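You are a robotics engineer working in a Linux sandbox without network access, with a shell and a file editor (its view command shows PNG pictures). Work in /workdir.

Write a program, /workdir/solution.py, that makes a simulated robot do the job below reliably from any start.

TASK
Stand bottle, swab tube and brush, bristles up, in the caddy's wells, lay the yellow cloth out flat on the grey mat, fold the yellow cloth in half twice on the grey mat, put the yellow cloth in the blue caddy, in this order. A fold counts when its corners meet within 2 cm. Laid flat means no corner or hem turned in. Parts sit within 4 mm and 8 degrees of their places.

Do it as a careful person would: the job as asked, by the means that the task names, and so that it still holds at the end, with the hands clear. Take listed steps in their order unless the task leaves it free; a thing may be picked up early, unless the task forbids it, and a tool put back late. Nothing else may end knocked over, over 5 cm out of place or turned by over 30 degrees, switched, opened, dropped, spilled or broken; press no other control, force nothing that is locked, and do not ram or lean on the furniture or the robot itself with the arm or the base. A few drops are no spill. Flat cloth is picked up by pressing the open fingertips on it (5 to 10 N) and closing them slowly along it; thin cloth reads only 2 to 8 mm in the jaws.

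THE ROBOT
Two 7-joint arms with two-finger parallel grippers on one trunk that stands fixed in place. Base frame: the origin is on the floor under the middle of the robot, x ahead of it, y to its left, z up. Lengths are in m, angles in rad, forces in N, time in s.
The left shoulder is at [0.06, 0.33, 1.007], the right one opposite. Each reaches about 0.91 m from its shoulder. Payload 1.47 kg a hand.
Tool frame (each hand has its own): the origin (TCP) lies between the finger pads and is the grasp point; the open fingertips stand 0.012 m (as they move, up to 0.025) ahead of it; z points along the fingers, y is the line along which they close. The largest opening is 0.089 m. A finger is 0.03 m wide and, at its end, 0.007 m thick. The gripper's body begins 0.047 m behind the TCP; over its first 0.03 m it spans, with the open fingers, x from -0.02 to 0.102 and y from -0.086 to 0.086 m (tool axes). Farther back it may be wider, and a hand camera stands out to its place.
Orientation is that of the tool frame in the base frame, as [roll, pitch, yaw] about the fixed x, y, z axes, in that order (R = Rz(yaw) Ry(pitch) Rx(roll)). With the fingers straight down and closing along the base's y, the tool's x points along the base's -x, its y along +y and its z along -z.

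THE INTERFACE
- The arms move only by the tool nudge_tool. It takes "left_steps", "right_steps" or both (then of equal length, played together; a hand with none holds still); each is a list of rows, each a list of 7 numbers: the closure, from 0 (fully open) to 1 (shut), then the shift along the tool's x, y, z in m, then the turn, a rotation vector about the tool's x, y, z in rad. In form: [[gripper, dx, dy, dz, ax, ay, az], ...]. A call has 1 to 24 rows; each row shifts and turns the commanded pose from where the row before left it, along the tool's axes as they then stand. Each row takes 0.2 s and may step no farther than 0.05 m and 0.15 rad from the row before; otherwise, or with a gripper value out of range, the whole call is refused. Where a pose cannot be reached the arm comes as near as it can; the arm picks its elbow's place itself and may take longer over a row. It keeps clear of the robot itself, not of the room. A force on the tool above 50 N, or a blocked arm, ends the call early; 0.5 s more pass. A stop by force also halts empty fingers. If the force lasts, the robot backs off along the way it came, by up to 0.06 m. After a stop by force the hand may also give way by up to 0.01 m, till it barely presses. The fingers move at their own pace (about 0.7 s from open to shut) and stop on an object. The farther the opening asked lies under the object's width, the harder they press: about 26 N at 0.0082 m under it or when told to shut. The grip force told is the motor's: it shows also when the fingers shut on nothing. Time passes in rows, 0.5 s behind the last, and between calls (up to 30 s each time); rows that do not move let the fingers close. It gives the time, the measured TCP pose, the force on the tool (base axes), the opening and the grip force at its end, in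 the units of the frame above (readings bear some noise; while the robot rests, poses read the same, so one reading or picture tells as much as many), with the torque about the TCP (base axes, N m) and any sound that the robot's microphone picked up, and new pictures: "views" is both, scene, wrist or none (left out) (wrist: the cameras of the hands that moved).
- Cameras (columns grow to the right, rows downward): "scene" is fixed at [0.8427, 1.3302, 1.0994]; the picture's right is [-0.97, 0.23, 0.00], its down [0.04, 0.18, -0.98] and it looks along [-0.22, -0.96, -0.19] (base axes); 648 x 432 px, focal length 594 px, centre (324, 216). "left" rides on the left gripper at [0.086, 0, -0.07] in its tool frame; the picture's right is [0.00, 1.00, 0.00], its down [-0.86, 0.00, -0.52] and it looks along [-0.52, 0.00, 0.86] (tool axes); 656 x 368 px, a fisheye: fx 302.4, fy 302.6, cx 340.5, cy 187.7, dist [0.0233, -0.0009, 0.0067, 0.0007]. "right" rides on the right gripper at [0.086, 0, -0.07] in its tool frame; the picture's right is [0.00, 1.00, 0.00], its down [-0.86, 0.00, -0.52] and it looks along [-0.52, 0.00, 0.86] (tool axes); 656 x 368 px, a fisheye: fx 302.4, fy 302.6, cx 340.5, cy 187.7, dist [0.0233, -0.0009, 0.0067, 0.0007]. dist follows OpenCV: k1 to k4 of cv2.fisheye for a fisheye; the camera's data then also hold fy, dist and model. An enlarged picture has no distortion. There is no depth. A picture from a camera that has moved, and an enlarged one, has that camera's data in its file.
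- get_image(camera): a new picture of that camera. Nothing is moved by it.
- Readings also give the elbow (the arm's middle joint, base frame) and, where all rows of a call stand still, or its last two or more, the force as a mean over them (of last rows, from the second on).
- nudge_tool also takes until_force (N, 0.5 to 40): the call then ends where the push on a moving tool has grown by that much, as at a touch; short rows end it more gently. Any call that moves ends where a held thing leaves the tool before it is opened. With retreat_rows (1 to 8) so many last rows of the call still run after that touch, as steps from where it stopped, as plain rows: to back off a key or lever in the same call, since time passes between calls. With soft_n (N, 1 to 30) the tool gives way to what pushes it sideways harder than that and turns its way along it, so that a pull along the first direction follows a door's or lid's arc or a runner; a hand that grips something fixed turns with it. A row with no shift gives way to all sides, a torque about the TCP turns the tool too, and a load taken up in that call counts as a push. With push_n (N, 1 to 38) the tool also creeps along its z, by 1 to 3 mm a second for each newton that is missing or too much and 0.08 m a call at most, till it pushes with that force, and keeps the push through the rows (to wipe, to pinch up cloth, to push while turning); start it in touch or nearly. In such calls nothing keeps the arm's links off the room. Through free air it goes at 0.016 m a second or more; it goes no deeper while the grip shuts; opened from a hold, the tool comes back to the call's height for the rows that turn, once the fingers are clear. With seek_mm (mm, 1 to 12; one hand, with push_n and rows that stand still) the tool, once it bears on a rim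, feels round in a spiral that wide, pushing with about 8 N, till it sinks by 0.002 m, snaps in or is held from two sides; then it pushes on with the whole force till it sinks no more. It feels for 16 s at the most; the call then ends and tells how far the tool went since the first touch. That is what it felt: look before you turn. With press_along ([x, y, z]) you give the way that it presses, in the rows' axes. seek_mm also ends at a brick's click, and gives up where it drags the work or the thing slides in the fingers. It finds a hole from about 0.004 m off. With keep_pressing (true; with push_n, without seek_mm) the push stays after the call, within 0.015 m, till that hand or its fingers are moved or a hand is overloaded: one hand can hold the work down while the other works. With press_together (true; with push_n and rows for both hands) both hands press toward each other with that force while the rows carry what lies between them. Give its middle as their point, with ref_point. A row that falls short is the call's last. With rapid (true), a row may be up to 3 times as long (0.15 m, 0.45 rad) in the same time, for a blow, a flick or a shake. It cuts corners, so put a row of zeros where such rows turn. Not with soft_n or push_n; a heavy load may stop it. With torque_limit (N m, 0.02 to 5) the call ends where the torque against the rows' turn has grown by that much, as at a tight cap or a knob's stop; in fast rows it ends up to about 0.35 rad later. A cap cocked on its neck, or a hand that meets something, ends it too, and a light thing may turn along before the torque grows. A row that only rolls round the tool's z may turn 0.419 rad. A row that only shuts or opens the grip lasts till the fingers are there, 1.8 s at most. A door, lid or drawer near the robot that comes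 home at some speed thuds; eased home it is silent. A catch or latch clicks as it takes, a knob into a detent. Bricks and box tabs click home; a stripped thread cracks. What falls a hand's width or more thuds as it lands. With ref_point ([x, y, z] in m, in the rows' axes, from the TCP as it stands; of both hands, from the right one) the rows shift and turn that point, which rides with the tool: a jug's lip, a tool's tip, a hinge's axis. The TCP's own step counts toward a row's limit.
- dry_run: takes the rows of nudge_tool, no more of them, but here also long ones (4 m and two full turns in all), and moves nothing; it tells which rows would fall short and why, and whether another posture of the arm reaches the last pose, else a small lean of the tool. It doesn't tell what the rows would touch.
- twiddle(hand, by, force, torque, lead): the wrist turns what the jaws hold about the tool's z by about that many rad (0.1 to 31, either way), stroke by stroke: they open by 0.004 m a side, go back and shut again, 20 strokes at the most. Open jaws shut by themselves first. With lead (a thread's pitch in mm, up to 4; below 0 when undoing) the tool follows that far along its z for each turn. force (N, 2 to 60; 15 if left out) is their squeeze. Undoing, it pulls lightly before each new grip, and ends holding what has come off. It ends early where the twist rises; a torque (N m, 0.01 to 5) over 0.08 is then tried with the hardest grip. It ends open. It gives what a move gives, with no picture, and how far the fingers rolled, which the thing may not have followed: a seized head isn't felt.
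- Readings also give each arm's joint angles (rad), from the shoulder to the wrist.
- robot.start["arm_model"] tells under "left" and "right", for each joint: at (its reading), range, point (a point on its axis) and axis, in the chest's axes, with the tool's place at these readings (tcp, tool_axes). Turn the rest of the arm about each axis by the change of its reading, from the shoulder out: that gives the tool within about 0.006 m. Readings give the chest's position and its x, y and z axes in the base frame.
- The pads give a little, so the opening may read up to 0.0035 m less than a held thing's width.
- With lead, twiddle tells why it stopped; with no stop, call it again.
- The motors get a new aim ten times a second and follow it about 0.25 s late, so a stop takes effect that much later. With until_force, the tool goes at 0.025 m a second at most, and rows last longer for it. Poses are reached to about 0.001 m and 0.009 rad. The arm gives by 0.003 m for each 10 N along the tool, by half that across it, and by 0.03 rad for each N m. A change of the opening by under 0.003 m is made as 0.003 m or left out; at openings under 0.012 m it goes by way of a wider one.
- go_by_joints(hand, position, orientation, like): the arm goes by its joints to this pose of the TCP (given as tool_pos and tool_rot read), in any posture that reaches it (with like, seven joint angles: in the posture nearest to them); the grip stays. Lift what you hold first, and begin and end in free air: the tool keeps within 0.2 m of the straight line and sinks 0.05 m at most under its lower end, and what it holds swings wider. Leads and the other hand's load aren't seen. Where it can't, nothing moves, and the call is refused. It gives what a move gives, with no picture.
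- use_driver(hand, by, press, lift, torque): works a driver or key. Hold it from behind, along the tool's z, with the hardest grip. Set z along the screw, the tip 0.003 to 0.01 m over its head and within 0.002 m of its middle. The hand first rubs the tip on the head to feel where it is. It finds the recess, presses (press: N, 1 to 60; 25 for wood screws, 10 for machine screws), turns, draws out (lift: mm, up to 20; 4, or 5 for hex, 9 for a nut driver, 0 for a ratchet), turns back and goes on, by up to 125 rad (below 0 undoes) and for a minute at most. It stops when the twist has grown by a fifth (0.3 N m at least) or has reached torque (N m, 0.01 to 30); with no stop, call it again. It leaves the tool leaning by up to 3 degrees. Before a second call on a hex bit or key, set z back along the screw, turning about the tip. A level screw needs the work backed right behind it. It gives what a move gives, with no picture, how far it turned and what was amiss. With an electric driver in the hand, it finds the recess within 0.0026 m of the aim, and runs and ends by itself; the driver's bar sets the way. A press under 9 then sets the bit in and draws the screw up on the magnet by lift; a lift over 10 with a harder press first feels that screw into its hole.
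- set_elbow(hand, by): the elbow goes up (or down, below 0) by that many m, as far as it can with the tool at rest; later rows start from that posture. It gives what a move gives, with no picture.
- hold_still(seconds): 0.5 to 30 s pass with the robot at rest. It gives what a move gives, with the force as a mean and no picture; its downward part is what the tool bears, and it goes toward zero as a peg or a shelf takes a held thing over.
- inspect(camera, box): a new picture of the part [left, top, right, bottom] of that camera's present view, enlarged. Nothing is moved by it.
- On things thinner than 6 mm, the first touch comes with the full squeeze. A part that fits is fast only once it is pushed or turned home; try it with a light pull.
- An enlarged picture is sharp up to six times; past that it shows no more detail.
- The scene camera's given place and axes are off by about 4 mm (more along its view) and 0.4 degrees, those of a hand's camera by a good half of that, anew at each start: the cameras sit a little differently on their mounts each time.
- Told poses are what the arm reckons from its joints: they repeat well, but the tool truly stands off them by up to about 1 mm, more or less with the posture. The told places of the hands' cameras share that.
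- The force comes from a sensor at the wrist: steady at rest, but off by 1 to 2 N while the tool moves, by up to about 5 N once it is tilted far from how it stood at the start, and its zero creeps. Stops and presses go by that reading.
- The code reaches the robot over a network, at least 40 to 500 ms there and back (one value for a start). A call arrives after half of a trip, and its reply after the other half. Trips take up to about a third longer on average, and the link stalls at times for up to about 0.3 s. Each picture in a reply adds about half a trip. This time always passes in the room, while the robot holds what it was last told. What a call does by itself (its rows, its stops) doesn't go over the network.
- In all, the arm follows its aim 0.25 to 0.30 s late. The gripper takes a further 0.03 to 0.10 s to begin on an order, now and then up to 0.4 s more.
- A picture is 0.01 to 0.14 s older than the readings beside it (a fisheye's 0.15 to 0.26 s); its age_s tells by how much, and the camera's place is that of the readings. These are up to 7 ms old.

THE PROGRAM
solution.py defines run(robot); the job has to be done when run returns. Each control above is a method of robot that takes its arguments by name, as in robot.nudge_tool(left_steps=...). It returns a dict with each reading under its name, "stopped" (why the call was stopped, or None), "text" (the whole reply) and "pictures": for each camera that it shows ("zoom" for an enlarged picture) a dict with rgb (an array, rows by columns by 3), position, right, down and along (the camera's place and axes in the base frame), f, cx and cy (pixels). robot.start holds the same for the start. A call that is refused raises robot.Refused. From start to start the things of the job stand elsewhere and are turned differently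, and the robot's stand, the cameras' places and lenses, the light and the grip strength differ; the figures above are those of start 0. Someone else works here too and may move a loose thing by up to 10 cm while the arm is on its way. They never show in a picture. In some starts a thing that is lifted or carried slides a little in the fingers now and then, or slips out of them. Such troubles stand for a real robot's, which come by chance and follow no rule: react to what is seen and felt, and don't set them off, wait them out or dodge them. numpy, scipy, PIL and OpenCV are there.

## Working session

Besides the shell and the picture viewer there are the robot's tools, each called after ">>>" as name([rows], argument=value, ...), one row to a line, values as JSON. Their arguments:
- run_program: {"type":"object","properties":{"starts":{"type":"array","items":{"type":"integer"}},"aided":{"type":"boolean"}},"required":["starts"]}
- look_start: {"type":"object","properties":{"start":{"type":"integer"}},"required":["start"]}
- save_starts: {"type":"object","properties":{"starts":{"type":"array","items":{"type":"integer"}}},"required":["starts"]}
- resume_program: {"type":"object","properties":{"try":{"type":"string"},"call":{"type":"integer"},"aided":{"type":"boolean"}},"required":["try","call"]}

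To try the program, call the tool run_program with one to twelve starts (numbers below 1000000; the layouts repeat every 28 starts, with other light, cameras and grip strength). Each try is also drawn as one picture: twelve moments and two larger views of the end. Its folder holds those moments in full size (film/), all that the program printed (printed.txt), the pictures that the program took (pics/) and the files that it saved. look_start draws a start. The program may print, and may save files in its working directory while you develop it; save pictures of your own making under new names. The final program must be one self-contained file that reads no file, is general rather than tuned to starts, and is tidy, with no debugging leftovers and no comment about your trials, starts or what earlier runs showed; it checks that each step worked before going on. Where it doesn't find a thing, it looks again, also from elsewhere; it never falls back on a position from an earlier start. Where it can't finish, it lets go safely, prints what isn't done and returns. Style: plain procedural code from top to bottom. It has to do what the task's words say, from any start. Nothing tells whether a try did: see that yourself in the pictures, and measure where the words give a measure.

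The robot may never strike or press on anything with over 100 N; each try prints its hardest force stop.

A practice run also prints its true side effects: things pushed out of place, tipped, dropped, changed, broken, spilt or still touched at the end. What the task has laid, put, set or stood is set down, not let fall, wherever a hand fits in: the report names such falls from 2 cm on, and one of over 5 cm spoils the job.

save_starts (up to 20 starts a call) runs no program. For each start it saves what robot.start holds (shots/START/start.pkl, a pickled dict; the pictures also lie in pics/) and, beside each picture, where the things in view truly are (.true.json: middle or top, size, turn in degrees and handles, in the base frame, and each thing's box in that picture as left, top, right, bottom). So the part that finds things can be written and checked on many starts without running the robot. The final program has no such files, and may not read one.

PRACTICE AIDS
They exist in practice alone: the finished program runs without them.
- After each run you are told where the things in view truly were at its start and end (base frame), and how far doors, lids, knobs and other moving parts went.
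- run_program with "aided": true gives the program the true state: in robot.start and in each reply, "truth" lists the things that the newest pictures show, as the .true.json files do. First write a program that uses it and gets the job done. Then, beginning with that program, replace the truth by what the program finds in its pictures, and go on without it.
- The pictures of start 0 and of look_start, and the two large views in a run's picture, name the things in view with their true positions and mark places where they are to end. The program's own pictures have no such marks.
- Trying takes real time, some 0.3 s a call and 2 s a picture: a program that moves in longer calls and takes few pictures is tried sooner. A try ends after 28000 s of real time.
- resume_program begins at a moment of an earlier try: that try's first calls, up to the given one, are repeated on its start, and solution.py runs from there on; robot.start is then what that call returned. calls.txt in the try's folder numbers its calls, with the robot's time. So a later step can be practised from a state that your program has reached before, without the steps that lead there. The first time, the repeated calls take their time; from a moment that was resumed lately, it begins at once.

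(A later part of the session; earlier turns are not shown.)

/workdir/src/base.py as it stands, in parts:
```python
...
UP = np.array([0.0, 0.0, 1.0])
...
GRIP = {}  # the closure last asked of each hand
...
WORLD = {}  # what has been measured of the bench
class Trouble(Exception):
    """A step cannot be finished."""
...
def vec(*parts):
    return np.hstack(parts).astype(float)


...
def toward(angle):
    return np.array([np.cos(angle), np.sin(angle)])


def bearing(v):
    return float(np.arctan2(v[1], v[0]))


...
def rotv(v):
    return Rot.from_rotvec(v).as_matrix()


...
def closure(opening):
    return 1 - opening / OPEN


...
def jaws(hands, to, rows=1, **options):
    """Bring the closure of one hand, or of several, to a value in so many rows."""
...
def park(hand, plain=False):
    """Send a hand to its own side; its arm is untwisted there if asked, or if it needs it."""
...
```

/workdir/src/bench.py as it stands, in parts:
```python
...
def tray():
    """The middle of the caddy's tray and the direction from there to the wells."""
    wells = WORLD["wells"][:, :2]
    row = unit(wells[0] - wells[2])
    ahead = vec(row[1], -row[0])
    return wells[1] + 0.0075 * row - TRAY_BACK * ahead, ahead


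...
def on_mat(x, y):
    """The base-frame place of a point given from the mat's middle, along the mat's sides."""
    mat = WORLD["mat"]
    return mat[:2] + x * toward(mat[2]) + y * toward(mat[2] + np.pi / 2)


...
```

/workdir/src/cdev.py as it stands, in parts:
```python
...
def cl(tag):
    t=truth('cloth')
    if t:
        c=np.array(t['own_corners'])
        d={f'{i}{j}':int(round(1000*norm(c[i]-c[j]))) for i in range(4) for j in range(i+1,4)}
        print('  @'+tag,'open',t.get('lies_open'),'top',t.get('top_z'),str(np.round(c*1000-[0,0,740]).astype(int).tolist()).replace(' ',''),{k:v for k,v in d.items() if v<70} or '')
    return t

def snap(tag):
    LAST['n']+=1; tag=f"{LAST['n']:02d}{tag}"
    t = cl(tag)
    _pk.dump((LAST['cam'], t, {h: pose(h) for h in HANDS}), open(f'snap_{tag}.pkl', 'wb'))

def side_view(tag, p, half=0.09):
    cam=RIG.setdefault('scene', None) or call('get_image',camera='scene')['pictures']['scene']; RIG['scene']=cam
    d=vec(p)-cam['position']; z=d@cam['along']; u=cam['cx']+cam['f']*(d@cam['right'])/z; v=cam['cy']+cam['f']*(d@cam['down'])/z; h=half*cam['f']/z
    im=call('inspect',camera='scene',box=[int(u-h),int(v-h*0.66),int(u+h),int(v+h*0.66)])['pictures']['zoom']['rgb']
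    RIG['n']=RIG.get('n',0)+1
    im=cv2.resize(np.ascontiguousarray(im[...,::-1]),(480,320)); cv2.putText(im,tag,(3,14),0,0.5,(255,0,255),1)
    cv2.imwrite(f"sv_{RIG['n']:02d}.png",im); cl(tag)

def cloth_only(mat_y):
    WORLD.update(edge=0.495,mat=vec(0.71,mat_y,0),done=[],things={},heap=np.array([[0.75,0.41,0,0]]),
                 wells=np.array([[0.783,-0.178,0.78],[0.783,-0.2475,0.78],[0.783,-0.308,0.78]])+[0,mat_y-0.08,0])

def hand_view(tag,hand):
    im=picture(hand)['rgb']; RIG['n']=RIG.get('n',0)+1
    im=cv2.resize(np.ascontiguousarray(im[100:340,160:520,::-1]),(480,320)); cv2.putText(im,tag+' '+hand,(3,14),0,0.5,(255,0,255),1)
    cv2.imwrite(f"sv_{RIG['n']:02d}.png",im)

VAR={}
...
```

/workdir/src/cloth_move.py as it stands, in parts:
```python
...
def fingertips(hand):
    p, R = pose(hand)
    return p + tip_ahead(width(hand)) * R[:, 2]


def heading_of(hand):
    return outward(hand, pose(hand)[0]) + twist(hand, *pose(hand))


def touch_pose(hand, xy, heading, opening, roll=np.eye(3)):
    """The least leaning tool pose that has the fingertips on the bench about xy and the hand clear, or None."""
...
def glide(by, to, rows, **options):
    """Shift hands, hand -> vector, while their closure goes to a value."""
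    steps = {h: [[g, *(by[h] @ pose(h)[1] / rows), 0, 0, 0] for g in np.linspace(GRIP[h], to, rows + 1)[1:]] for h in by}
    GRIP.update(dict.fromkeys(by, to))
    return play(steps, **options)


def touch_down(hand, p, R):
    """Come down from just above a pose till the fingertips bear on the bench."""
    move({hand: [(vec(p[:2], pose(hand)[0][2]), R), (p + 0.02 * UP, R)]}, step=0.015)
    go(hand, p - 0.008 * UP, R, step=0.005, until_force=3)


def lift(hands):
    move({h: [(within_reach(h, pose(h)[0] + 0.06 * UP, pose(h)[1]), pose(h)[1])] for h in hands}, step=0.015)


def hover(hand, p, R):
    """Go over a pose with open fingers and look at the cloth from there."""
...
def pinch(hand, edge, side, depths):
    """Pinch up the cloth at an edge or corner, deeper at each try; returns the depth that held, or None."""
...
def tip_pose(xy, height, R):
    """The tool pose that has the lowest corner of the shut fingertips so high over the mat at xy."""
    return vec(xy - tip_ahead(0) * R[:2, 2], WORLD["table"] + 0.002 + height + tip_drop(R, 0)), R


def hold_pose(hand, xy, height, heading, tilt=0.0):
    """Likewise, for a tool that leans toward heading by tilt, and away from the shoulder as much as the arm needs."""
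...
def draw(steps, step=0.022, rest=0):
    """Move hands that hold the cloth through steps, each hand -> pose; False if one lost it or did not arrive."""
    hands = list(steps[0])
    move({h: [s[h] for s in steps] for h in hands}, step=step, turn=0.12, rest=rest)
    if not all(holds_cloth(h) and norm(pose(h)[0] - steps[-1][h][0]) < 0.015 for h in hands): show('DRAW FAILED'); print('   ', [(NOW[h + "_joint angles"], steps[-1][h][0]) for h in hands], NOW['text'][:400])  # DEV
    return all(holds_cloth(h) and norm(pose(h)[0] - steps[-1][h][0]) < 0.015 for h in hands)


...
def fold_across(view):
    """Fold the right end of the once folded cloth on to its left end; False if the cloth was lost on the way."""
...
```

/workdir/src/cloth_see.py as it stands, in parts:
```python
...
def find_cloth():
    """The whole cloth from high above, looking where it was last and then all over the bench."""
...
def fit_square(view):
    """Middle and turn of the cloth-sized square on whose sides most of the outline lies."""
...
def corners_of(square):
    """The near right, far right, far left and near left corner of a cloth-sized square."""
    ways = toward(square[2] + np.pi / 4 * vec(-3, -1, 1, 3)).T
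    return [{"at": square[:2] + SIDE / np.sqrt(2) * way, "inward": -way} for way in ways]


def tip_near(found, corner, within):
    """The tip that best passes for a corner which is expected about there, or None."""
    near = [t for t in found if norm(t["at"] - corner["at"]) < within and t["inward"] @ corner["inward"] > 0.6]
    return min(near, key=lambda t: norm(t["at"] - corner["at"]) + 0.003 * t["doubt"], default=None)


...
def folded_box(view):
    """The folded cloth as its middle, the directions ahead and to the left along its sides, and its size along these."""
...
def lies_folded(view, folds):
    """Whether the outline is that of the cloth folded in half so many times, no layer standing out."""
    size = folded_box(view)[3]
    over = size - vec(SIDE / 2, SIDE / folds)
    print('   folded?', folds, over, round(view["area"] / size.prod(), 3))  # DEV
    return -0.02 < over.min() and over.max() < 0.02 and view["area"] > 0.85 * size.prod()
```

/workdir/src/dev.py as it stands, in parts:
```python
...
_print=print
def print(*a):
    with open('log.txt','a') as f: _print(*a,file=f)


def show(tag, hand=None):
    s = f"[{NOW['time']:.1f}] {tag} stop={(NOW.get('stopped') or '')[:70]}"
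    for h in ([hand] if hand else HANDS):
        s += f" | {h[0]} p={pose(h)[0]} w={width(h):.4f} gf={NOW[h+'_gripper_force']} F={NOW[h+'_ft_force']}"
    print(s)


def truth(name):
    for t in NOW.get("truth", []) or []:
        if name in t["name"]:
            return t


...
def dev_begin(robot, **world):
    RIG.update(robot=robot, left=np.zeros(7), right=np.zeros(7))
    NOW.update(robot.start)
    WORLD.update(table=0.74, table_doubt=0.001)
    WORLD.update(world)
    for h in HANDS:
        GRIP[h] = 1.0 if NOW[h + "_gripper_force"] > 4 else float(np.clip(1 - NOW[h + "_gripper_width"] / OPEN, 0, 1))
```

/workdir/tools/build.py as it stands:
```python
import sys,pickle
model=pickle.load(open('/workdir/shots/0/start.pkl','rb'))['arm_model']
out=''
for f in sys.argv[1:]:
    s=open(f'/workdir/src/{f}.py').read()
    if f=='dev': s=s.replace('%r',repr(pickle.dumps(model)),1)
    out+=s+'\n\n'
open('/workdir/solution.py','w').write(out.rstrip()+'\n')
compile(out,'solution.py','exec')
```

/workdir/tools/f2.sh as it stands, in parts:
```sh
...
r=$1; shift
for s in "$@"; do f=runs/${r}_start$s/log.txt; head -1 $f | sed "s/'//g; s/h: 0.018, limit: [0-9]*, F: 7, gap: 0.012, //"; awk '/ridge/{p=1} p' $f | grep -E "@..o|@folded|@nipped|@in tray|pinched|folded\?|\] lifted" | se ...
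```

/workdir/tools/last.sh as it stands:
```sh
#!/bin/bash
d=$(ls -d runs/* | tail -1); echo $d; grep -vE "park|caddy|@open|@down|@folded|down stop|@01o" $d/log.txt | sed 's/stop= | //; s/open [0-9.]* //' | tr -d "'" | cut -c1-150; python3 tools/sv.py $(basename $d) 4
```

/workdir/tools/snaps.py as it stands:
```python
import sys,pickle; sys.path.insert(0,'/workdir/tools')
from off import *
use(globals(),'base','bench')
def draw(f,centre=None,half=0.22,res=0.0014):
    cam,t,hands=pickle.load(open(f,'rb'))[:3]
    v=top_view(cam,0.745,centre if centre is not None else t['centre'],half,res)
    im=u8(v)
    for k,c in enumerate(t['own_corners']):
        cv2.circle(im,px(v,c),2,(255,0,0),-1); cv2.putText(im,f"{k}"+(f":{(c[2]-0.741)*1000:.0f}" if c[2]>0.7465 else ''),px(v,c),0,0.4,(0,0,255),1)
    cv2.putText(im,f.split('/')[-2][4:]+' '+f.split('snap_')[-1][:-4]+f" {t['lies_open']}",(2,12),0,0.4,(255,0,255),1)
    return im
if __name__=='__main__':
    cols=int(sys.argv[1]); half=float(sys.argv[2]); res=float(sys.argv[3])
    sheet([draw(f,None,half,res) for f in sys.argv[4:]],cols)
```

View /workdir/out/t.jpg

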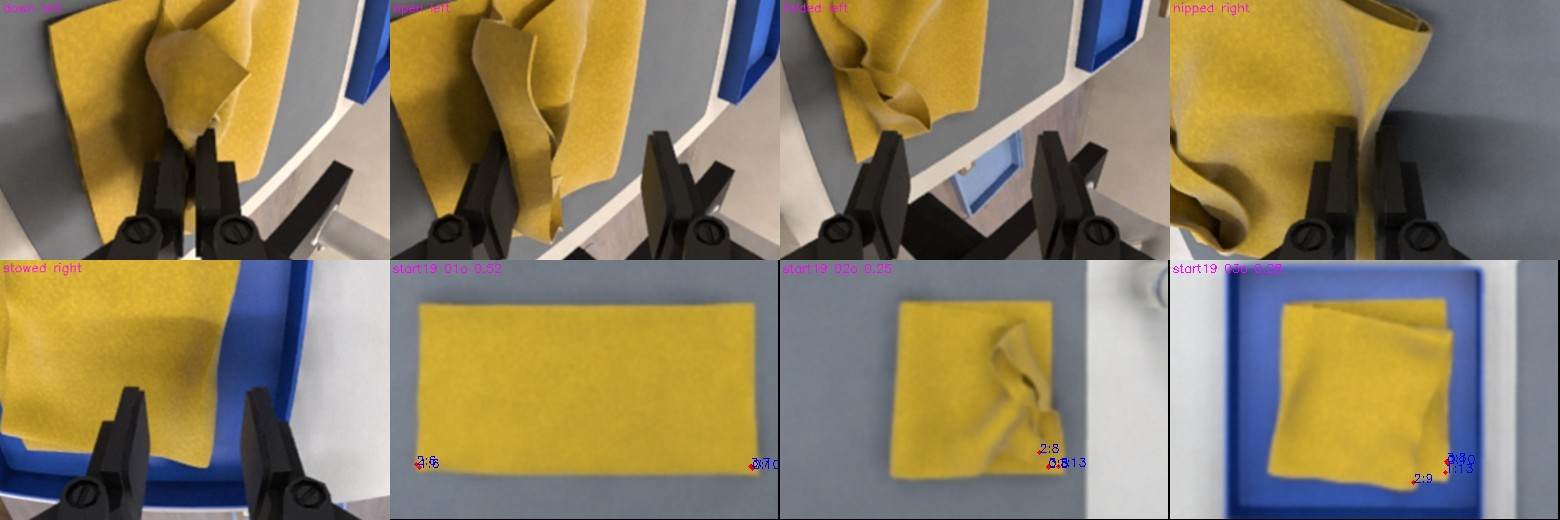

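```bash
cd /workdir && cat > src/c14.py <<'EOF'
def state():
    view = find_cloth(); snap('o'); square = fit_square(view)
    return view, square, [tip_near(view["tips"], corner, 0.07) for corner in corners_of(square)]

def relay(view, which_edge, off, t4, depth):
    middle, ahead, left, size = folded_box(view)
    if which_edge == 'far':
        edge = {"at": middle + size[0] / 2 * ahead + off * left, "inward": -ahead, "thick": t4}; side = 1
    else:
        edge = {"at": middle + size[1] / 2 * left + off * ahead, "inward": -left, "thick": t4}; side = 1
    park('right')
    hand = 'left'
    if pinch(hand, edge, side, (depth,)) is None: return
    hand_view('nipped', hand); cl('nipped')
    start, inw, head = fingertips(hand)[:2], edge['inward'], heading_of(hand)
    L = 0.149 - depth
    def at(b, h): return {hand: hold_pose(hand, start + b * inw, h, head)}
    draw([at(0.02, 0.05), at(0.06, 0.1), at(L, L + 0.05)], 0.02, rest=2)
    side_view('up', vec(start, 0.85), 0.2); hand_view('up', hand)
    draw([at(L + 0.01, L + 0.02), at(L + 0.01, L), at(0.7 * L, 0.66 * L), at(0.3 * L, 0.3 * L), at(0, 0.014)], 0.02, rest=1)
    hand_view('down', hand); cl('down')
    glide({hand: vec(-0.012 * inw, 0)}, closure(0.045), 4); lift([hand])
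    WORLD['cloth'] = middle

def run(robot):
    dev_begin(robot); t0=_tm.time()
    c=np.array(truth('cloth')['own_corners']) if truth('cloth') else None
    my=0.13 if c[:,1].mean()>0.11 else 0.08
    cloth_only(my); WORLD.update(heap=np.zeros((0,4)), cloth=c[:,:2].mean(0)-[0.07,0])
    VAR.update(h=0.018,d=0.068,t2=0.0021,t4=0.004,gap=0.016,F=7,depth=0.033,depth4=0.04,short=0.019,roll=0.8,high=0.03)
    try:
        view,square,corners=state()
        if not lies_folded(view,1) or not fold_across(view): raise Trouble('fold 2')
        for e,off,t4,depth in (('far',0.015,0.0032,0.04),('left',0.015,0.0032,0.04),('far',0.035,0.0028,0.04)):
            view,square,corners=state(); lies_folded(view,2)
            relay(view,e,off,t4,depth)
        view,square,corners=state(); lies_folded(view,2)
    except Trouble as e:
        _print('TROUBLE',e)
    print('real',_tm.time()-t0)
EOF
python3 tools/build.py base bench items cloth_see cloth_move dev cdev c14; cat tools/sv.py
```

```text
# sheet of a run's side views and top views:  sv.py RUN cols [half res]
import sys,glob; sys.path.insert(0,'/workdir/tools')
from snaps import *
d=sorted(glob.glob(f'/workdir/runs/{sys.argv[1]}*'))
ims=[]
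for r in d:
    ims+=[np.array(Image.open(f).convert('RGB').resize((390,260))) for f in sorted(glob.glob(r+'/sv_*.png'))]
    for f in sorted(glob.glob(r+'/snap_*.pkl'),key=os.path.getmtime):
        ims.append(draw(f,None,np.array([0.115,0.1725]) if len(sys.argv)<4 else float(sys.argv[3])*np.array([1,1.5]),0.00089 if len(sys.argv)<4 else float(sys.argv[3])/129))
sheet(ims,int(sys.argv[2]))
```

>>> resume_program(try="044_start19", call=112, aided=true)

```text
start 19: the program ran to its end; ended at 379 s after 79 calls; force stops 0; side effects: none; picture: runs/051_start19/film.png
truly, at the start (base frame, m): flux cleaner bottle middle [0.567, 0.319, 0.79], turned -39.0 degrees; swab tube middle [0.614, 0.52, 0.784], turned -151.0 degrees; flux brush middle [0.562, 0.501, 0.747], turned 175.0 degrees; yellow cloth middle [0.752, 0.379, 0.758], its own corners [[0.773, 0.412, 0.741], [0.834, 0.347, 0.742], [0.796, 0.315, 0.759], [0.623, 0.445, 0.741]], 31% lying open; grey mat top [0.71, 0.08, 0.742], turned -90.0 degrees; blue caddy top [0.647, -0.24, 0.744], turned -90.0 degrees; blue caddy middle [0.675, -0.24, 0.76], turned -90.0 degrees
truly, at the end (base frame, m): flux cleaner bottle middle [0.567, 0.319, 0.79], turned -39.0 degrees; swab tube middle [0.614, 0.52, 0.784], turned -151.0 degrees; flux brush middle [0.562, 0.501, 0.747], turned 175.0 degrees; yellow cloth middle [0.633, 0.157, 0.751], its own corners [[0.662, 0.241, 0.743], [0.719, 0.198, 0.743], [0.722, 0.198, 0.743], [0.715, 0.156, 0.747]], 27% lying open; grey mat top [0.71, 0.08, 0.742], turned -90.0 degrees; blue caddy top [0.647, -0.24, 0.744], turned -90.0 degrees
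```

```bash
cd /workdir; bash tools/last.sh
```

```text
runs/051_start19
   folded? 1 [0.0024 0.006 ] 0.981
   hover left [ 0.6684 -0.0673] [0.    0.003] 0.09
[251.3] pressed l p=[ 0.6713 -0.0523  0.7672] w=0.0380 gf=1.0 F=[-2.7, 1.4, 6.2]
    moment [0.05, 0.09, -0.05] tipz 0.7432
[253.6] nipped l p=[ 0.6714 -0.0369  0.7681] w=0.0064 gf=13.3 F=[-0.3, -2.7, 5.9]
    moment [0.06, -0.01, 0.01] tipz 0.7435
   pinched left 0.033 0.006
  @02o top 0.762 [[730,229,10],[732,227,12],[731,218,18],[729,228,8]] {01: 3, 02: 14, 03: 2, 12: 11, 13: 5, 23: 14}
   folded? 2 [0.006 0.001] 0.991
   hover left [0.7401 0.1712] [-0.004  0.   ] 0.06
[287.4] pressed l p=[0.7199 0.1712 0.766 ] w=0.0456 gf=1.4 F=[-2.1, 0.3, 5.7]
    moment [0.05, -0.01, 0.01] tipz 0.7426
[290.1] nipped l p=[0.701  0.1705 0.7687] w=0.0080 gf=9.8 F=[2.0, -1.0, 5.5]
    moment [0.01, -0.09, -0.01] tipz 0.7442
   pinched left 0.04 0.0072
  @nipped top 0.773 [[709,211,18],[718,207,27],[708,209,33],[702,215,3]] {01: 13, 02: 15, 03: 17, 12: 12, 13: 30, 23: 31}
  @up top 0.926 [[593,212,167],[601,213,179],[596,209,186],[695,155,6]] {01: 14, 02: 19, 12: 9}
  @03o top 0.772 [[729,210,3],[731,214,4],[728,209,13],[714,164,3]] {01: 5, 02: 10, 03: 48, 12: 11, 13: 53, 23: 48}
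   folded? 2 [0.0037 0.017 ] 0.866
   hover left [0.6824 0.2286] [-0.0003 -0.0015] 0.06
[321.3] pressed l p=[0.6796 0.2121 0.7662] w=0.0456 gf=0.7 F=[-3.4, 0.6, 6.6]
    moment [-0.03, 0.06, -0.03] tipz 0.7428
[323.9] nipped l p=[0.6779 0.1941 0.7697] w=0.0068 gf=8.8 F=[-0.4, 3.0, 6.9]
    moment [0.01, -0.08, 0.0] tipz 0.7452
   pinched left 0.04 0.0027
  @nipped top 0.778 [[730,199,4],[724,200,21],[730,193,31],[714,155,3]] {01: 18, 02: 28, 03: 47, 12: 14, 13: 49, 23: 50}
  @up top 0.928 [[733,198,3],[704,92,174],[711,77,178],[715,155,3]] {03: 47, 12: 17}
  @04o top 0.772 [[733,197,3],[737,199,5],[736,197,9],[715,155,3]] {01: 5, 02: 7, 03: 46, 12: 5, 13: 49, 23: 47}
   folded? 2 [0.0053 0.0135] 0.908
   hover left [0.7358 0.1539] [-0.0085  0.0028] 0.05
[355.2] pressed l p=[0.7122 0.1623 0.7664] w=0.0456 gf=1.6 F=[-1.8, 0.0, 5.7]
    moment [0.08, 0.11, 0.01] tipz 0.7429
[358.5] nipped l p=[0.6947 0.1684 0.7687] w=0.0100 gf=27.4 F=[2.2, -1.2, 6.2]
    moment [0.02, -0.05, -0.01] tipz 0.7441
   pinched left 0.04 0.01
  @nipped top 0.776 [[711,195,16],[705,200,10],[707,203,13],[693,161,3]] {01: 10, 02: 9, 03: 41, 12: 5, 13: 41, 23: 45}
  @up top 0.926 [[650,251,3],[604,233,157],[603,238,166],[714,153,13]] {12: 10}
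  @05o top 0.777 [[662,241,3],[719,198,3],[722,198,3],[715,156,7]] {12: 3, 13: 42, 23: 43}
   folded? 2 [0.006  0.0178] 0.888
real 500.52086424827576
```

View /workdir/out/t.jpg

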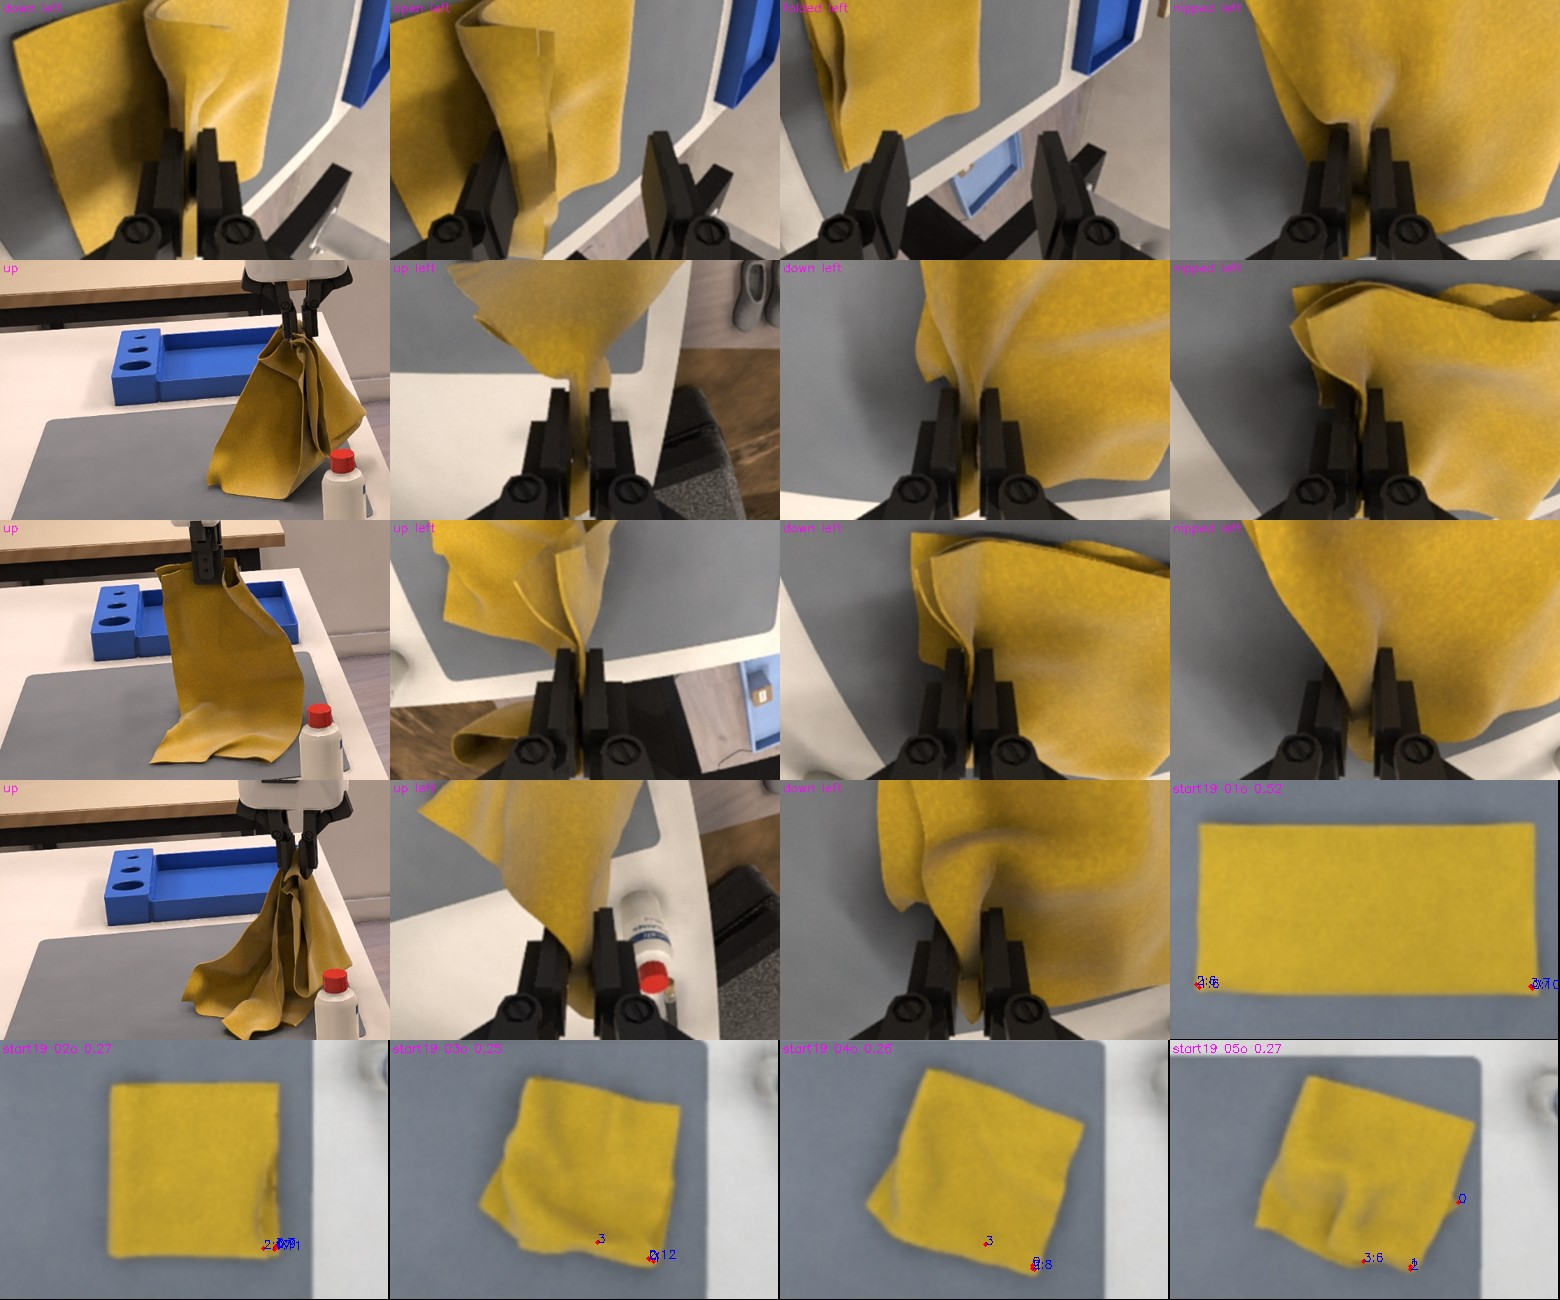

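```bash
cd /workdir && cp src/cloth_move.py src/old_cloth_move4.py && cat > src/c14.py <<'EOF'
def state():
    view = find_cloth(); snap('o'); square = fit_square(view)
    return view, square, [tip_near(view["tips"], corner, 0.07) for corner in corners_of(square)]

def relay(view, t4, depth, sroll, eroll, to_tray):
    middle, ahead, left, size = folded_box(view)
    edge = {"at": middle - size[1] / 2 * left, "inward": left, "thick": t4}
    park('left')
    hand = 'right'
    if pinch(hand, edge, -1, (depth,)) is None: return
    hand_view('nipped', hand); cl('nipped')
    start = fingertips(hand)[:2]
    goal, ahead = tray() if to_tray else (on_mat(-0.06, -0.02), toward(0))
    left = ahead[::-1] * [-1, 1]
    L = 0.149 - 0.028
    def at(xy, h, roll=0.0):
        return {hand: tip_pose(xy, h, rotv(-roll * vec(ahead, 0)) @ hold_pose(hand, xy, h, bearing(ahead))[1])}
    end = goal + (0.028 - 0.075) * left
    draw([at(start, 0.06), at(start - 0.03 * left, L + 0.055), at(end + L * left, L + 0.055, sroll)], 0.02, rest=2)
    side_view('up', vec(end + L * left, 0.85), 0.2)
    draw([at(end + (L + 0.005) * left, L + 0.005, sroll), at(end + 0.7 * L * left, 0.68 * L, sroll), at(end + 0.3 * L * left, 0.32 * L, (sroll + eroll) / 2), at(end, 0.014, eroll)], 0.015, rest=1)
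    hand_view('down', hand); cl('down')
    glide({hand: vec(-0.012 * left, 0)}, closure(0.04), 4); lift([hand])
    WORLD['cloth'] = goal

def run(robot):
    dev_begin(robot); t0=_tm.time()
    c=np.array(truth('cloth')['own_corners']) if truth('cloth') else None
    my=0.13 if c[:,1].mean()>0.11 else 0.08
    cloth_only(my); WORLD.update(heap=np.zeros((0,4)), cloth=c[:,:2].mean(0)-[0.07,0])
    VAR.update(h=0.018,d=0.068,t2=0.0021,t4=0.004,gap=0.016,F=7,depth=0.033,depth4=0.04,short=0.019,roll=0.8,high=0.03)
    try:
        view,square,corners=state()
        if not lies_folded(view,1) or not fold_across(view): raise Trouble('fold 2')
        for a in ((0.0032,0.033,0,0,False),(0.0032,0.033,0.6,0.1,False),(0.0025,0.033,0.6,0.3,True)):
            view,square,corners=state(); lies_folded(view,2)
            relay(view,*a)
        view,square,corners=state(); lies_folded(view,2)
    except Trouble as e:
        _print('TROUBLE',e)
    print('real',_tm.time()-t0)
EOF
python3 tools/build.py base bench items cloth_see cloth_move dev cdev c14
```

```text
(no output)
```

>>> resume_program(try="044_start19", call=112, aided=true)

```text
start 19: the program ran to its end; ended at 327 s after 58 calls; force stops 0; side effects: none; picture: runs/052_start19/film.png
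truly, at the start (base frame, m): flux cleaner bottle middle [0.567, 0.319, 0.79], turned -39.0 degrees; swab tube middle [0.614, 0.52, 0.784], turned -151.0 degrees; flux brush middle [0.562, 0.501, 0.747], turned 175.0 degrees; yellow cloth middle [0.752, 0.379, 0.758], its own corners [[0.773, 0.412, 0.741], [0.834, 0.347, 0.742], [0.796, 0.315, 0.759], [0.623, 0.445, 0.741]], 31% lying open; grey mat top [0.71, 0.08, 0.742], turned -90.0 degrees; blue caddy top [0.647, -0.24, 0.744], turned -90.0 degrees; blue caddy middle [0.675, -0.24, 0.76], turned -90.0 degrees
truly, at the end (base frame, m): flux cleaner bottle middle [0.567, 0.319, 0.79], turned -39.0 degrees; swab tube middle [0.614, 0.52, 0.784], turned -151.0 degrees; flux brush middle [0.562, 0.501, 0.747], turned 175.0 degrees; yellow cloth middle [0.661, 0.004, 0.756], its own corners [[0.709, 0.028, 0.743], [0.703, 0.056, 0.743], [0.718, 0.085, 0.744], [0.7, -0.011, 0.743]], 23% lying open; grey mat top [0.71, 0.08, 0.742], turned -90.0 degrees; blue caddy top [0.647, -0.24, 0.744], turned -90.0 degrees
```

```bash
cd /workdir; bash tools/last.sh
```

```text
runs/052_start19
   folded? 1 [0.0024 0.006 ] 0.981
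   hover left [ 0.6684 -0.0673] [0.     0.0025] 0.09
[250.9] pressed l p=[ 0.6717 -0.0527  0.7671] w=0.0380 gf=1.0 F=[-1.7, 0.4, 6.8]
    moment [-0.03, 0.09, -0.06] tipz 0.7431
[253.2] nipped l p=[ 0.672  -0.0374  0.7677] w=0.0048 gf=7.0 F=[-0.2, -2.9, 6.0]
    moment [0.02, -0.05, 0.01] tipz 0.7431
   pinched left 0.033 0.0044
  @02o top 0.761 [[731,228,8],[737,227,10],[732,216,11],[730,228,6]] {01: 6, 02: 12, 03: 2, 12: 12, 13: 8, 23: 13}
   folded? 2 [0.009  0.0054] 0.959
   hover right [0.6597 0.082 ] [-0.     -0.0005] 0.09
[279.9] pressed r p=[0.6631 0.0936 0.7688] w=0.0384 gf=0.4 F=[-2.9, -1.9, 6.4]
    moment [-0.05, 0.07, -0.03] tipz 0.7449
[282.8] nipped r p=[0.6658 0.1101 0.7695] w=0.0032 gf=27.6 F=[1.0, -3.1, 6.7]
    moment [0.14, 0.06, 0.02] tipz 0.7451
   pinched right 0.033 0.0032
  @nipped top 0.775 [[733,233,8],[740,232,10],[740,215,11],[732,232,6]] {01: 7, 02: 20, 03: 2, 12: 17, 13: 9, 23: 19}
  @up top 0.949 [[694,109,50],[717,116,56],[720,113,84],[690,90,54]] {01: 25, 02: 43, 03: 20, 12: 28, 13: 38, 23: 48}
  @03o top 0.772 [[709,115,3],[728,132,21],[731,109,26],[680,75,3]] {01: 31, 02: 32, 03: 49, 12: 24, 23: 65}
   folded? 2 [0.0065 0.0072] 0.92
   hover right [ 0.6497 -0.0092] [0.0008 0.0059] 0.07
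[306.2] pressed r p=[0.6529 0.0093 0.7681] w=0.0384 gf=1.1 F=[-2.7, -1.8, 6.3]
    moment [0.0, 0.1, 0.01] tipz 0.7442
[308.5] nipped r p=[0.6579 0.0254 0.77  ] w=0.0048 gf=4.4 F=[1.3, -2.0, 5.5]
    moment [0.06, -0.07, -0.01] tipz 0.7456
   pinched right 0.033 0.0032
  @nipped top 0.777 [[709,115,3],[733,132,13],[743,100,16],[682,75,3]] {01: 31, 02: 39, 03: 48, 12: 34, 23: 67}
[313.7] DRAW FAILED l p=[0.4989 0.5007 0.9993] w=0.0500 gf=0.0 F=[-0.5, -0.3, -0.6] | r p=[0.6524 0.04   0.9423] w=0.0032 gf=27.9 F=[0.6, -0.5, -0.1]
    [([0.597, 1.124, 0.042, 0.377, -0.169, 1.648, 0.592], array([0.6448, 0.144 , 0.9426]))] time: 313.7
left_tool_pos: [0.4989, 0.5007, 0.9993]
left_tool_rot: [3.142, -0.544, 0.0]
left_ft_force: [-0.5, -0.3, -0.6]
left_moment: [0.04, -0.11, 0.01]
left_gripper_width: 0.05
left_gripper_force: 0.0
left_joint angles: [-0.983, -0.36, 0.522, 2.431, 0.717, 0.635, -0.949]
left_elbow: [0.0481, 0.2649, 1.2971]
right_tool_pos: [0.6524, 0.04, 0.9423]
right_tool_rot: [3.03, -0.068, 0.016]
right_ft_fo
  @up top 0.946 [[705,22,59],[714,46,57],[736,41,97],[685,-4,58]] {01: 26, 02: 53, 03: 33, 12: 46, 13: 58}
[314.8] DRAW FAILED l p=[0.4992 0.5003 0.9993] w=0.0500 gf=0.1 F=[-0.5, 0.0, -0.4] | r p=[0.6512 0.0424 0.9411] w=0.0032 gf=28.4 F=[0.6, 0.1, 0.1]
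    [([0.606, 1.124, 0.038, 0.382, -0.176, 1.644, 0.599], array([0.65  , 0.0155, 0.7805]))] time: 314.8
left_tool_pos: [0.4992, 0.5003, 0.9993]
left_tool_rot: [3.142, -0.544, 0.0]
left_ft_force: [-0.5, 0.0, -0.4]
left_moment: [0.0, -0.09, -0.01]
left_gripper_width: 0.05
left_gripper_force: 0.1
left_joint angles: [-0.983, -0.36, 0.524, 2.429, 0.717, 0.635, -0.949]
left_elbow: [0.0481, 0.2649, 1.2971]
right_tool_pos: [0.6512, 0.0424, 0.9411]
right_tool_rot: [3.021, -0.073, 0.016]
right_ft_
  @04o top 0.775 [[709,28,3],[703,56,3],[718,85,4],[700,-11,3]] {01: 29, 02: 58, 03: 40, 12: 33, 13: 67}
   folded? 2 [ 0.015  -0.0017] 0.818
   hover right [ 0.6874 -0.0678] [-0.0047  0.022 ] 0.06
  @05o top 0.775 [[709,28,3],[703,56,3],[718,85,4],[700,-11,3]] {01: 29, 02: 58, 03: 40, 12: 33, 13: 67}
   folded? 2 [0.0148 0.0007] 0.808
real 268.834032535553
```

View /workdir/out/t.jpg

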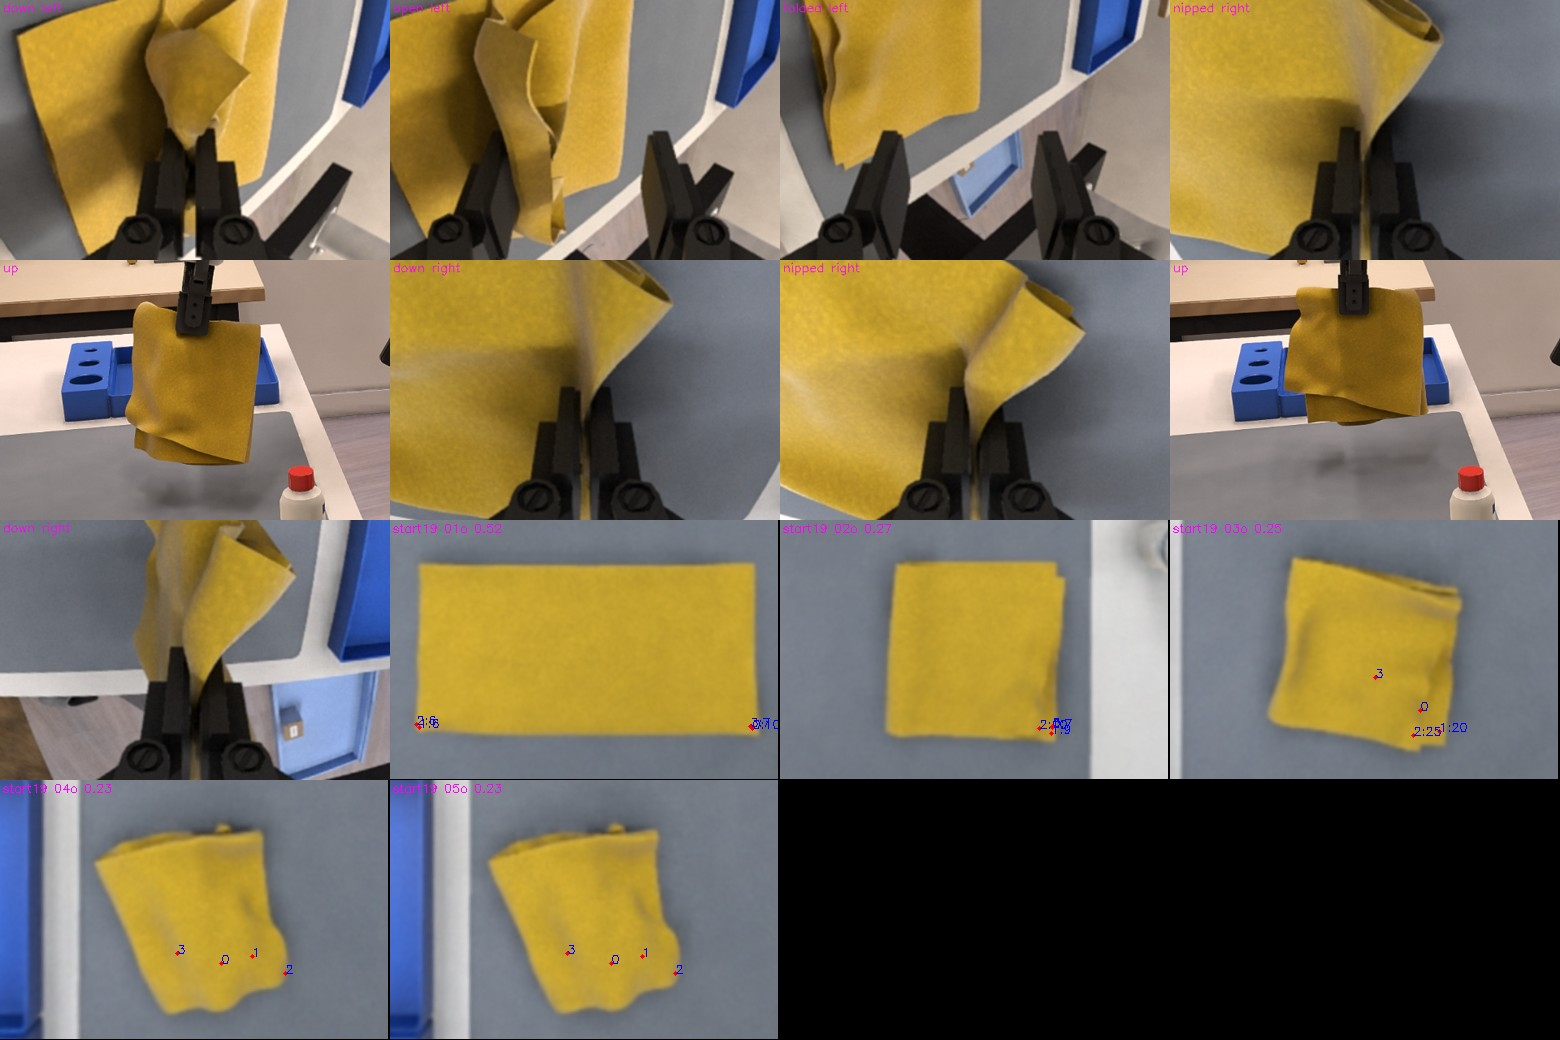

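```bash
cd /workdir && for d in runs/04[4-9]_* runs/050*; do if grep -q "@in tray" $d/log.txt 2>/dev/null; then echo "== $d $(head -1 $d/log.txt | grep -o "depth4.: [0-9.]*")"; grep -B14 -A3 "@in tray" $d/log.txt | grep -E "@..o|@nipped|@in tray|pinched right|pressed r|nipped r|moment" | sed 's/open [0-9.]* //; s/stop=.*w=/w=/' | tr -d "'" | cut -c1-140; fi; done
```

```text
== runs/048_start14 depth4': 0.022
  @08o top 0.781 [[728,226,6],[723,166,24],[715,164,30],[716,224,3]] {01: 63, 02: 68, 03: 13, 12: 10, 13: 62, 23: 66}
    moment [-0.12, 0.17, -0.02] inward [-0.0208  0.9998  0.    ] tipz 0.7464006702503514
    moment [-0.02, 0.04, 0.02] tipz 0.745823178320021
   pinched right 0.022 0.0061
  @nipped top 0.78 [[724,236,5],[723,170,20],[715,166,29],[712,233,3]] {01: 68, 03: 13, 12: 13, 13: 66}
  @in tray top 0.772 [[696,-170,7],[692,-163,6],[689,-171,10],[694,-174,5]] {01: 8, 02: 8, 03: 5, 12: 9, 13: 11, 23: 8}
  @09o top 0.766 [[696,-170,7],[692,-162,6],[689,-170,10],[694,-173,5]] {01: 9, 02: 8, 03: 4, 12: 9, 13: 11, 23: 8}
== runs/048_start27 depth4': 0.03
  @08o top 0.759 [[728,268,5],[727,292,3],[721,289,12],[725,264,3]] {01: 24, 02: 23, 03: 5, 12: 11, 13: 28, 23: 27}
    moment [-0.12, 0.15, -0.02] inward [-0.0022  1.      0.    ] tipz 0.7487542714886032
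    moment [0.07, 0.04, 0.04] tipz 0.7478893163282149
   pinched right 0.03 0.0035
  @nipped top 0.773 [[726,275,6],[726,294,4],[726,280,17],[723,272,4]] {01: 19, 02: 12, 03: 5, 12: 19, 13: 22, 23: 16}
  @in tray top 0.792 [[689,-122,13],[688,-116,14],[693,-131,19],[688,-125,10]] {01: 6, 02: 12, 03: 4, 12: 17, 13: 10, 23: 12}
  @09o top 0.765 [[689,-120,12],[688,-115,14],[693,-130,19],[688,-124,10]] {01: 5, 02: 13, 03: 5, 12: 17, 13: 10, 23: 12}
== runs/048_start42 depth4': 0.03
  @08o top 0.787 [[728,228,11],[717,230,20],[707,209,26],[721,226,3]] {01: 14, 02: 32, 03: 11, 12: 24, 13: 18, 23: 32}
    moment [-0.27, 0.32, -0.02] inward [-0.0142  0.9999  0.    ] tipz 0.7466491384706524
    moment [-0.09, 0.1, 0.03] tipz 0.7477746164355471
   pinched right 0.03 0.0027
  @nipped top 0.786 [[726,241,10],[715,244,18],[710,218,25],[720,239,3]] {01: 14, 02: 32, 03: 9, 12: 27, 13: 17, 23: 32}
  @in tray top 0.773 [[712,-163,10],[704,-160,12],[706,-190,24],[709,-163,5]] {01: 9, 02: 31, 03: 6, 12: 32, 13: 9, 23: 33}
  @09o top 0.771 [[712,-163,10],[704,-160,12],[706,-190,24],[709,-163,5]] {01: 9, 02: 31, 03: 6, 12: 32, 13: 9, 23: 33}
== runs/048_start65 depth4': 0.04
  @08o top 0.791 [[726,273,16],[721,299,3],[712,236,16],[711,257,13]] {01: 29, 02: 40, 03: 22, 12: 65, 13: 44, 23: 21}
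    moment [-0.2, 0.19, -0.01] inward [-0.0332  0.9994  0.    ] tipz 0.7493063980502254
    moment [0.01, 0.15, 0.05] tipz 0.7529058393520325
   pinched right 0.04 0.0036
  @nipped top 0.79 [[723,290,14],[715,312,2],[710,247,13],[708,274,13]] {01: 26, 02: 45, 03: 22, 12: 66, 13: 40, 23: 27}
  @in tray top 0.795 [[685,-113,16],[677,-102,15],[681,-116,19],[669,-131,10]] {01: 14, 02: 6, 03: 25, 12: 15, 13: 30, 23: 21}
  @09o top 0.77 [[685,-113,16],[677,-102,14],[681,-116,18],[669,-130,10]] {01: 14, 02: 5, 03: 24, 12: 15, 13: 29, 23: 20}
== runs/048_start9 depth4': 0.022
  @08o top 0.762 [[726,273,12],[724,293,9],[720,290,17],[725,272,3]] {01: 20, 02: 19, 03: 9, 12: 9, 13: 22, 23: 23}
    moment [-0.07, 0.05, -0.01] inward [-0.03    0.9996  0.    ] tipz 0.7498348166294228
    moment [-0.07, 0.0, 0.0] tipz 0.7488618886211824
   pinched right 0.022 0.0043
  @nipped top 0.766 [[724,282,12],[721,301,10],[717,298,17],[723,281,3]] {01: 19, 02: 18, 03: 9, 12: 9, 13: 21, 23: 23}
  @in tray top 0.776 [[689,-124,15],[686,-114,16],[686,-117,21],[689,-125,5]] {01: 10, 02: 10, 03: 10, 12: 6, 13: 16, 23: 18}
  @09o top 0.764 [[689,-124,15],[686,-114,16],[686,-117,21],[689,-125,5]] {01: 10, 02: 10, 03: 10, 12: 6, 13: 16, 23: 18}
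== runs/049_start19 
  @02o top 0.762 [[731,231,11],[730,224,13],[729,216,19],[729,229,8]] {01: 7, 02: 17, 03: 4, 12: 10, 13: 7, 23: 17}
    moment [-0.05, 0.14, 0.0] inward [-0.  1.  0.] tipz 0.7469269165703114
    moment [0.04, 0.08, 0.05] tipz 0.7460025719448019
   pinched right 0.022 0.002
  @nipped top 0.763 [[730,238,10],[729,232,14],[733,218,17],[728,237,8]] {01: 7, 02: 21, 03: 3, 12: 15, 13: 8, 23: 22}
  @in tray top 0.772 [[710,-154,12],[709,-159,16],[721,-189,18],[709,-156,10]] {01: 6, 02: 37, 03: 3, 12: 32, 13: 7, 23: 36}
  @03o top 0.767 [[710,-154,12],[709,-159,16],[722,-188,17],[709,-156,10]] {01: 6, 02: 36, 03: 3, 12: 32, 13: 7, 23: 35}
== runs/050_start19 
  @02o top 0.785 [[731,228,9],[730,237,14],[718,220,9],[730,228,7]] {01: 10, 02: 15, 03: 2, 12: 21, 13: 11, 23: 15}
    moment [-0.15, 0.16, -0.03] tipz 0.746
    moment [0.07, 0.05, 0.03] tipz 0.7458
   pinched right 0.04 0.0064
  @nipped top 0.779 [[729,250,7],[730,258,12],[724,241,10],[728,249,5]] {01: 9, 02: 11, 03: 2, 12: 18, 13: 12, 23: 10}
  @in tray top 0.786 [[717,-159,11],[725,-162,15],[734,-189,10],[715,-160,9]] {01: 9, 02: 34, 03: 3, 12: 29, 13: 12, 23: 35}
  @03o top 0.767 [[717,-159,11],[725,-161,14],[734,-189,10],[715,-160,9]] {01: 9, 02: 34, 03: 3, 12: 30, 13: 11, 23: 35}
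```

```bash
cd /workdir && cat > src/c14.py <<'EOF'
def state():
    view = find_cloth(); snap('o'); square = fit_square(view)
    return view, square, [tip_near(view["tips"], corner, 0.07) for corner in corners_of(square)]

def stow2(view, opening, inside, pitch, high):
    middle, ahead, left, size = folded_box(view)
    park('left')
    hand = 'right'
    spine = middle - size[1] / 2 * left
    grip = touch_pose(hand, spine + inside * left, bearing(left), opening)
    hover(hand, *grip)
    GRIP[hand] = closure(opening)
    touch_down(hand, grip[0] + 0.006 * UP, grip[1])
    press = {"push_n": 6, "press_along": (-UP @ grip[1]).tolist()}
    jaws(hand, GRIP[hand], rows=2, **press); show('pressed', hand)
    jaws(hand, 1.0, rows=8, **press); show('nipped', hand)
    hand_view('nipped', hand); cl('nipped')
    start = fingertips(hand)[:2]
    goal, ahead = tray()
    left = ahead[::-1] * [-1, 1]
    def at(xy, h, tilt=0.0):
        return {hand: hold_pose(hand, xy, h, bearing(left), -tilt)}
    draw([at(start - 0.015 * left, 0.02), at(goal + 0.19 * left, 0.025)], 0.02, rest=1)
    side_view('drag', vec(goal + 0.2 * left, 0.78), 0.15)
    draw([at(goal + 0.14 * left, high, pitch), at(goal + 0.06 * left, high + 0.01, pitch)], 0.02, rest=1)
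    side_view('wall', vec(goal + 0.1 * left, 0.78), 0.15); hand_view('wall', hand)
    draw([at(goal - 0.0 * left, high, pitch / 2), at(goal - 0.04 * left, 0.035, 0), at(goal - 0.075 * left, 0.014, 0)], 0.02, rest=1)
    hand_view('down', hand); cl('down')
    jaws(hand, closure(opening), rows=4); lift([hand])
    WORLD['cloth'] = goal

def run(robot):
    dev_begin(robot); t0=_tm.time()
    c=np.array(truth('cloth')['own_corners']) if truth('cloth') else None
    my=0.13 if c[:,1].mean()>0.11 else 0.08
    cloth_only(my); WORLD.update(heap=np.zeros((0,4)), cloth=c[:,:2].mean(0)-[0.07,0])
    VAR.update(h=0.018,d=0.068,t2=0.0021,t4=0.004,gap=0.016,F=7,depth=0.033,depth4=0.04,short=0.019,roll=0.8,high=0.03)
    try:
        view,square,corners=state()
        if not lies_folded(view,1) or not fold_across(view): raise Trouble('fold 2')
        view,square,corners=state(); lies_folded(view,2)
        stow2(view, 0.04, 0.006, 0.35, 0.052)
        view,square,corners=state(); lies_folded(view,2)
    except Trouble as e:
        _print('TROUBLE',e)
    print('real',_tm.time()-t0)
EOF
python3 tools/build.py base bench items cloth_see cloth_move dev cdev c14
```

```text
(no output)
```

>>> resume_program(try="044_start19", call=112, aided=true)

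```text
start 19: the program ran to its end; ended at 308 s after 40 calls; force stops 0; side effects: none; picture: runs/053_start19/film.png
truly, at the start (base frame, m): flux cleaner bottle middle [0.567, 0.319, 0.79], turned -39.0 degrees; swab tube middle [0.614, 0.52, 0.784], turned -151.0 degrees; flux brush middle [0.562, 0.501, 0.747], turned 175.0 degrees; yellow cloth middle [0.752, 0.379, 0.758], its own corners [[0.773, 0.412, 0.741], [0.834, 0.347, 0.742], [0.796, 0.315, 0.759], [0.623, 0.445, 0.741]], 31% lying open; grey mat top [0.71, 0.08, 0.742], turned -90.0 degrees; blue caddy top [0.647, -0.24, 0.744], turned -90.0 degrees; blue caddy middle [0.675, -0.24, 0.76], turned -90.0 degrees
truly, at the end (base frame, m): flux cleaner bottle middle [0.567, 0.319, 0.79], turned -39.0 degrees; swab tube middle [0.614, 0.52, 0.784], turned -151.0 degrees; flux brush middle [0.562, 0.501, 0.747], turned 175.0 degrees; yellow cloth middle [0.64, -0.252, 0.749], its own corners [[0.698, -0.172, 0.751], [0.705, -0.172, 0.754], [0.717, -0.213, 0.749], [0.697, -0.175, 0.748]], 27% lying open; grey mat top [0.71, 0.08, 0.742], turned -90.0 degrees; blue caddy top [0.647, -0.24, 0.744], turned -90.0 degrees; blue caddy middle [0.675, -0.24, 0.76], turned -90.0 degrees
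```

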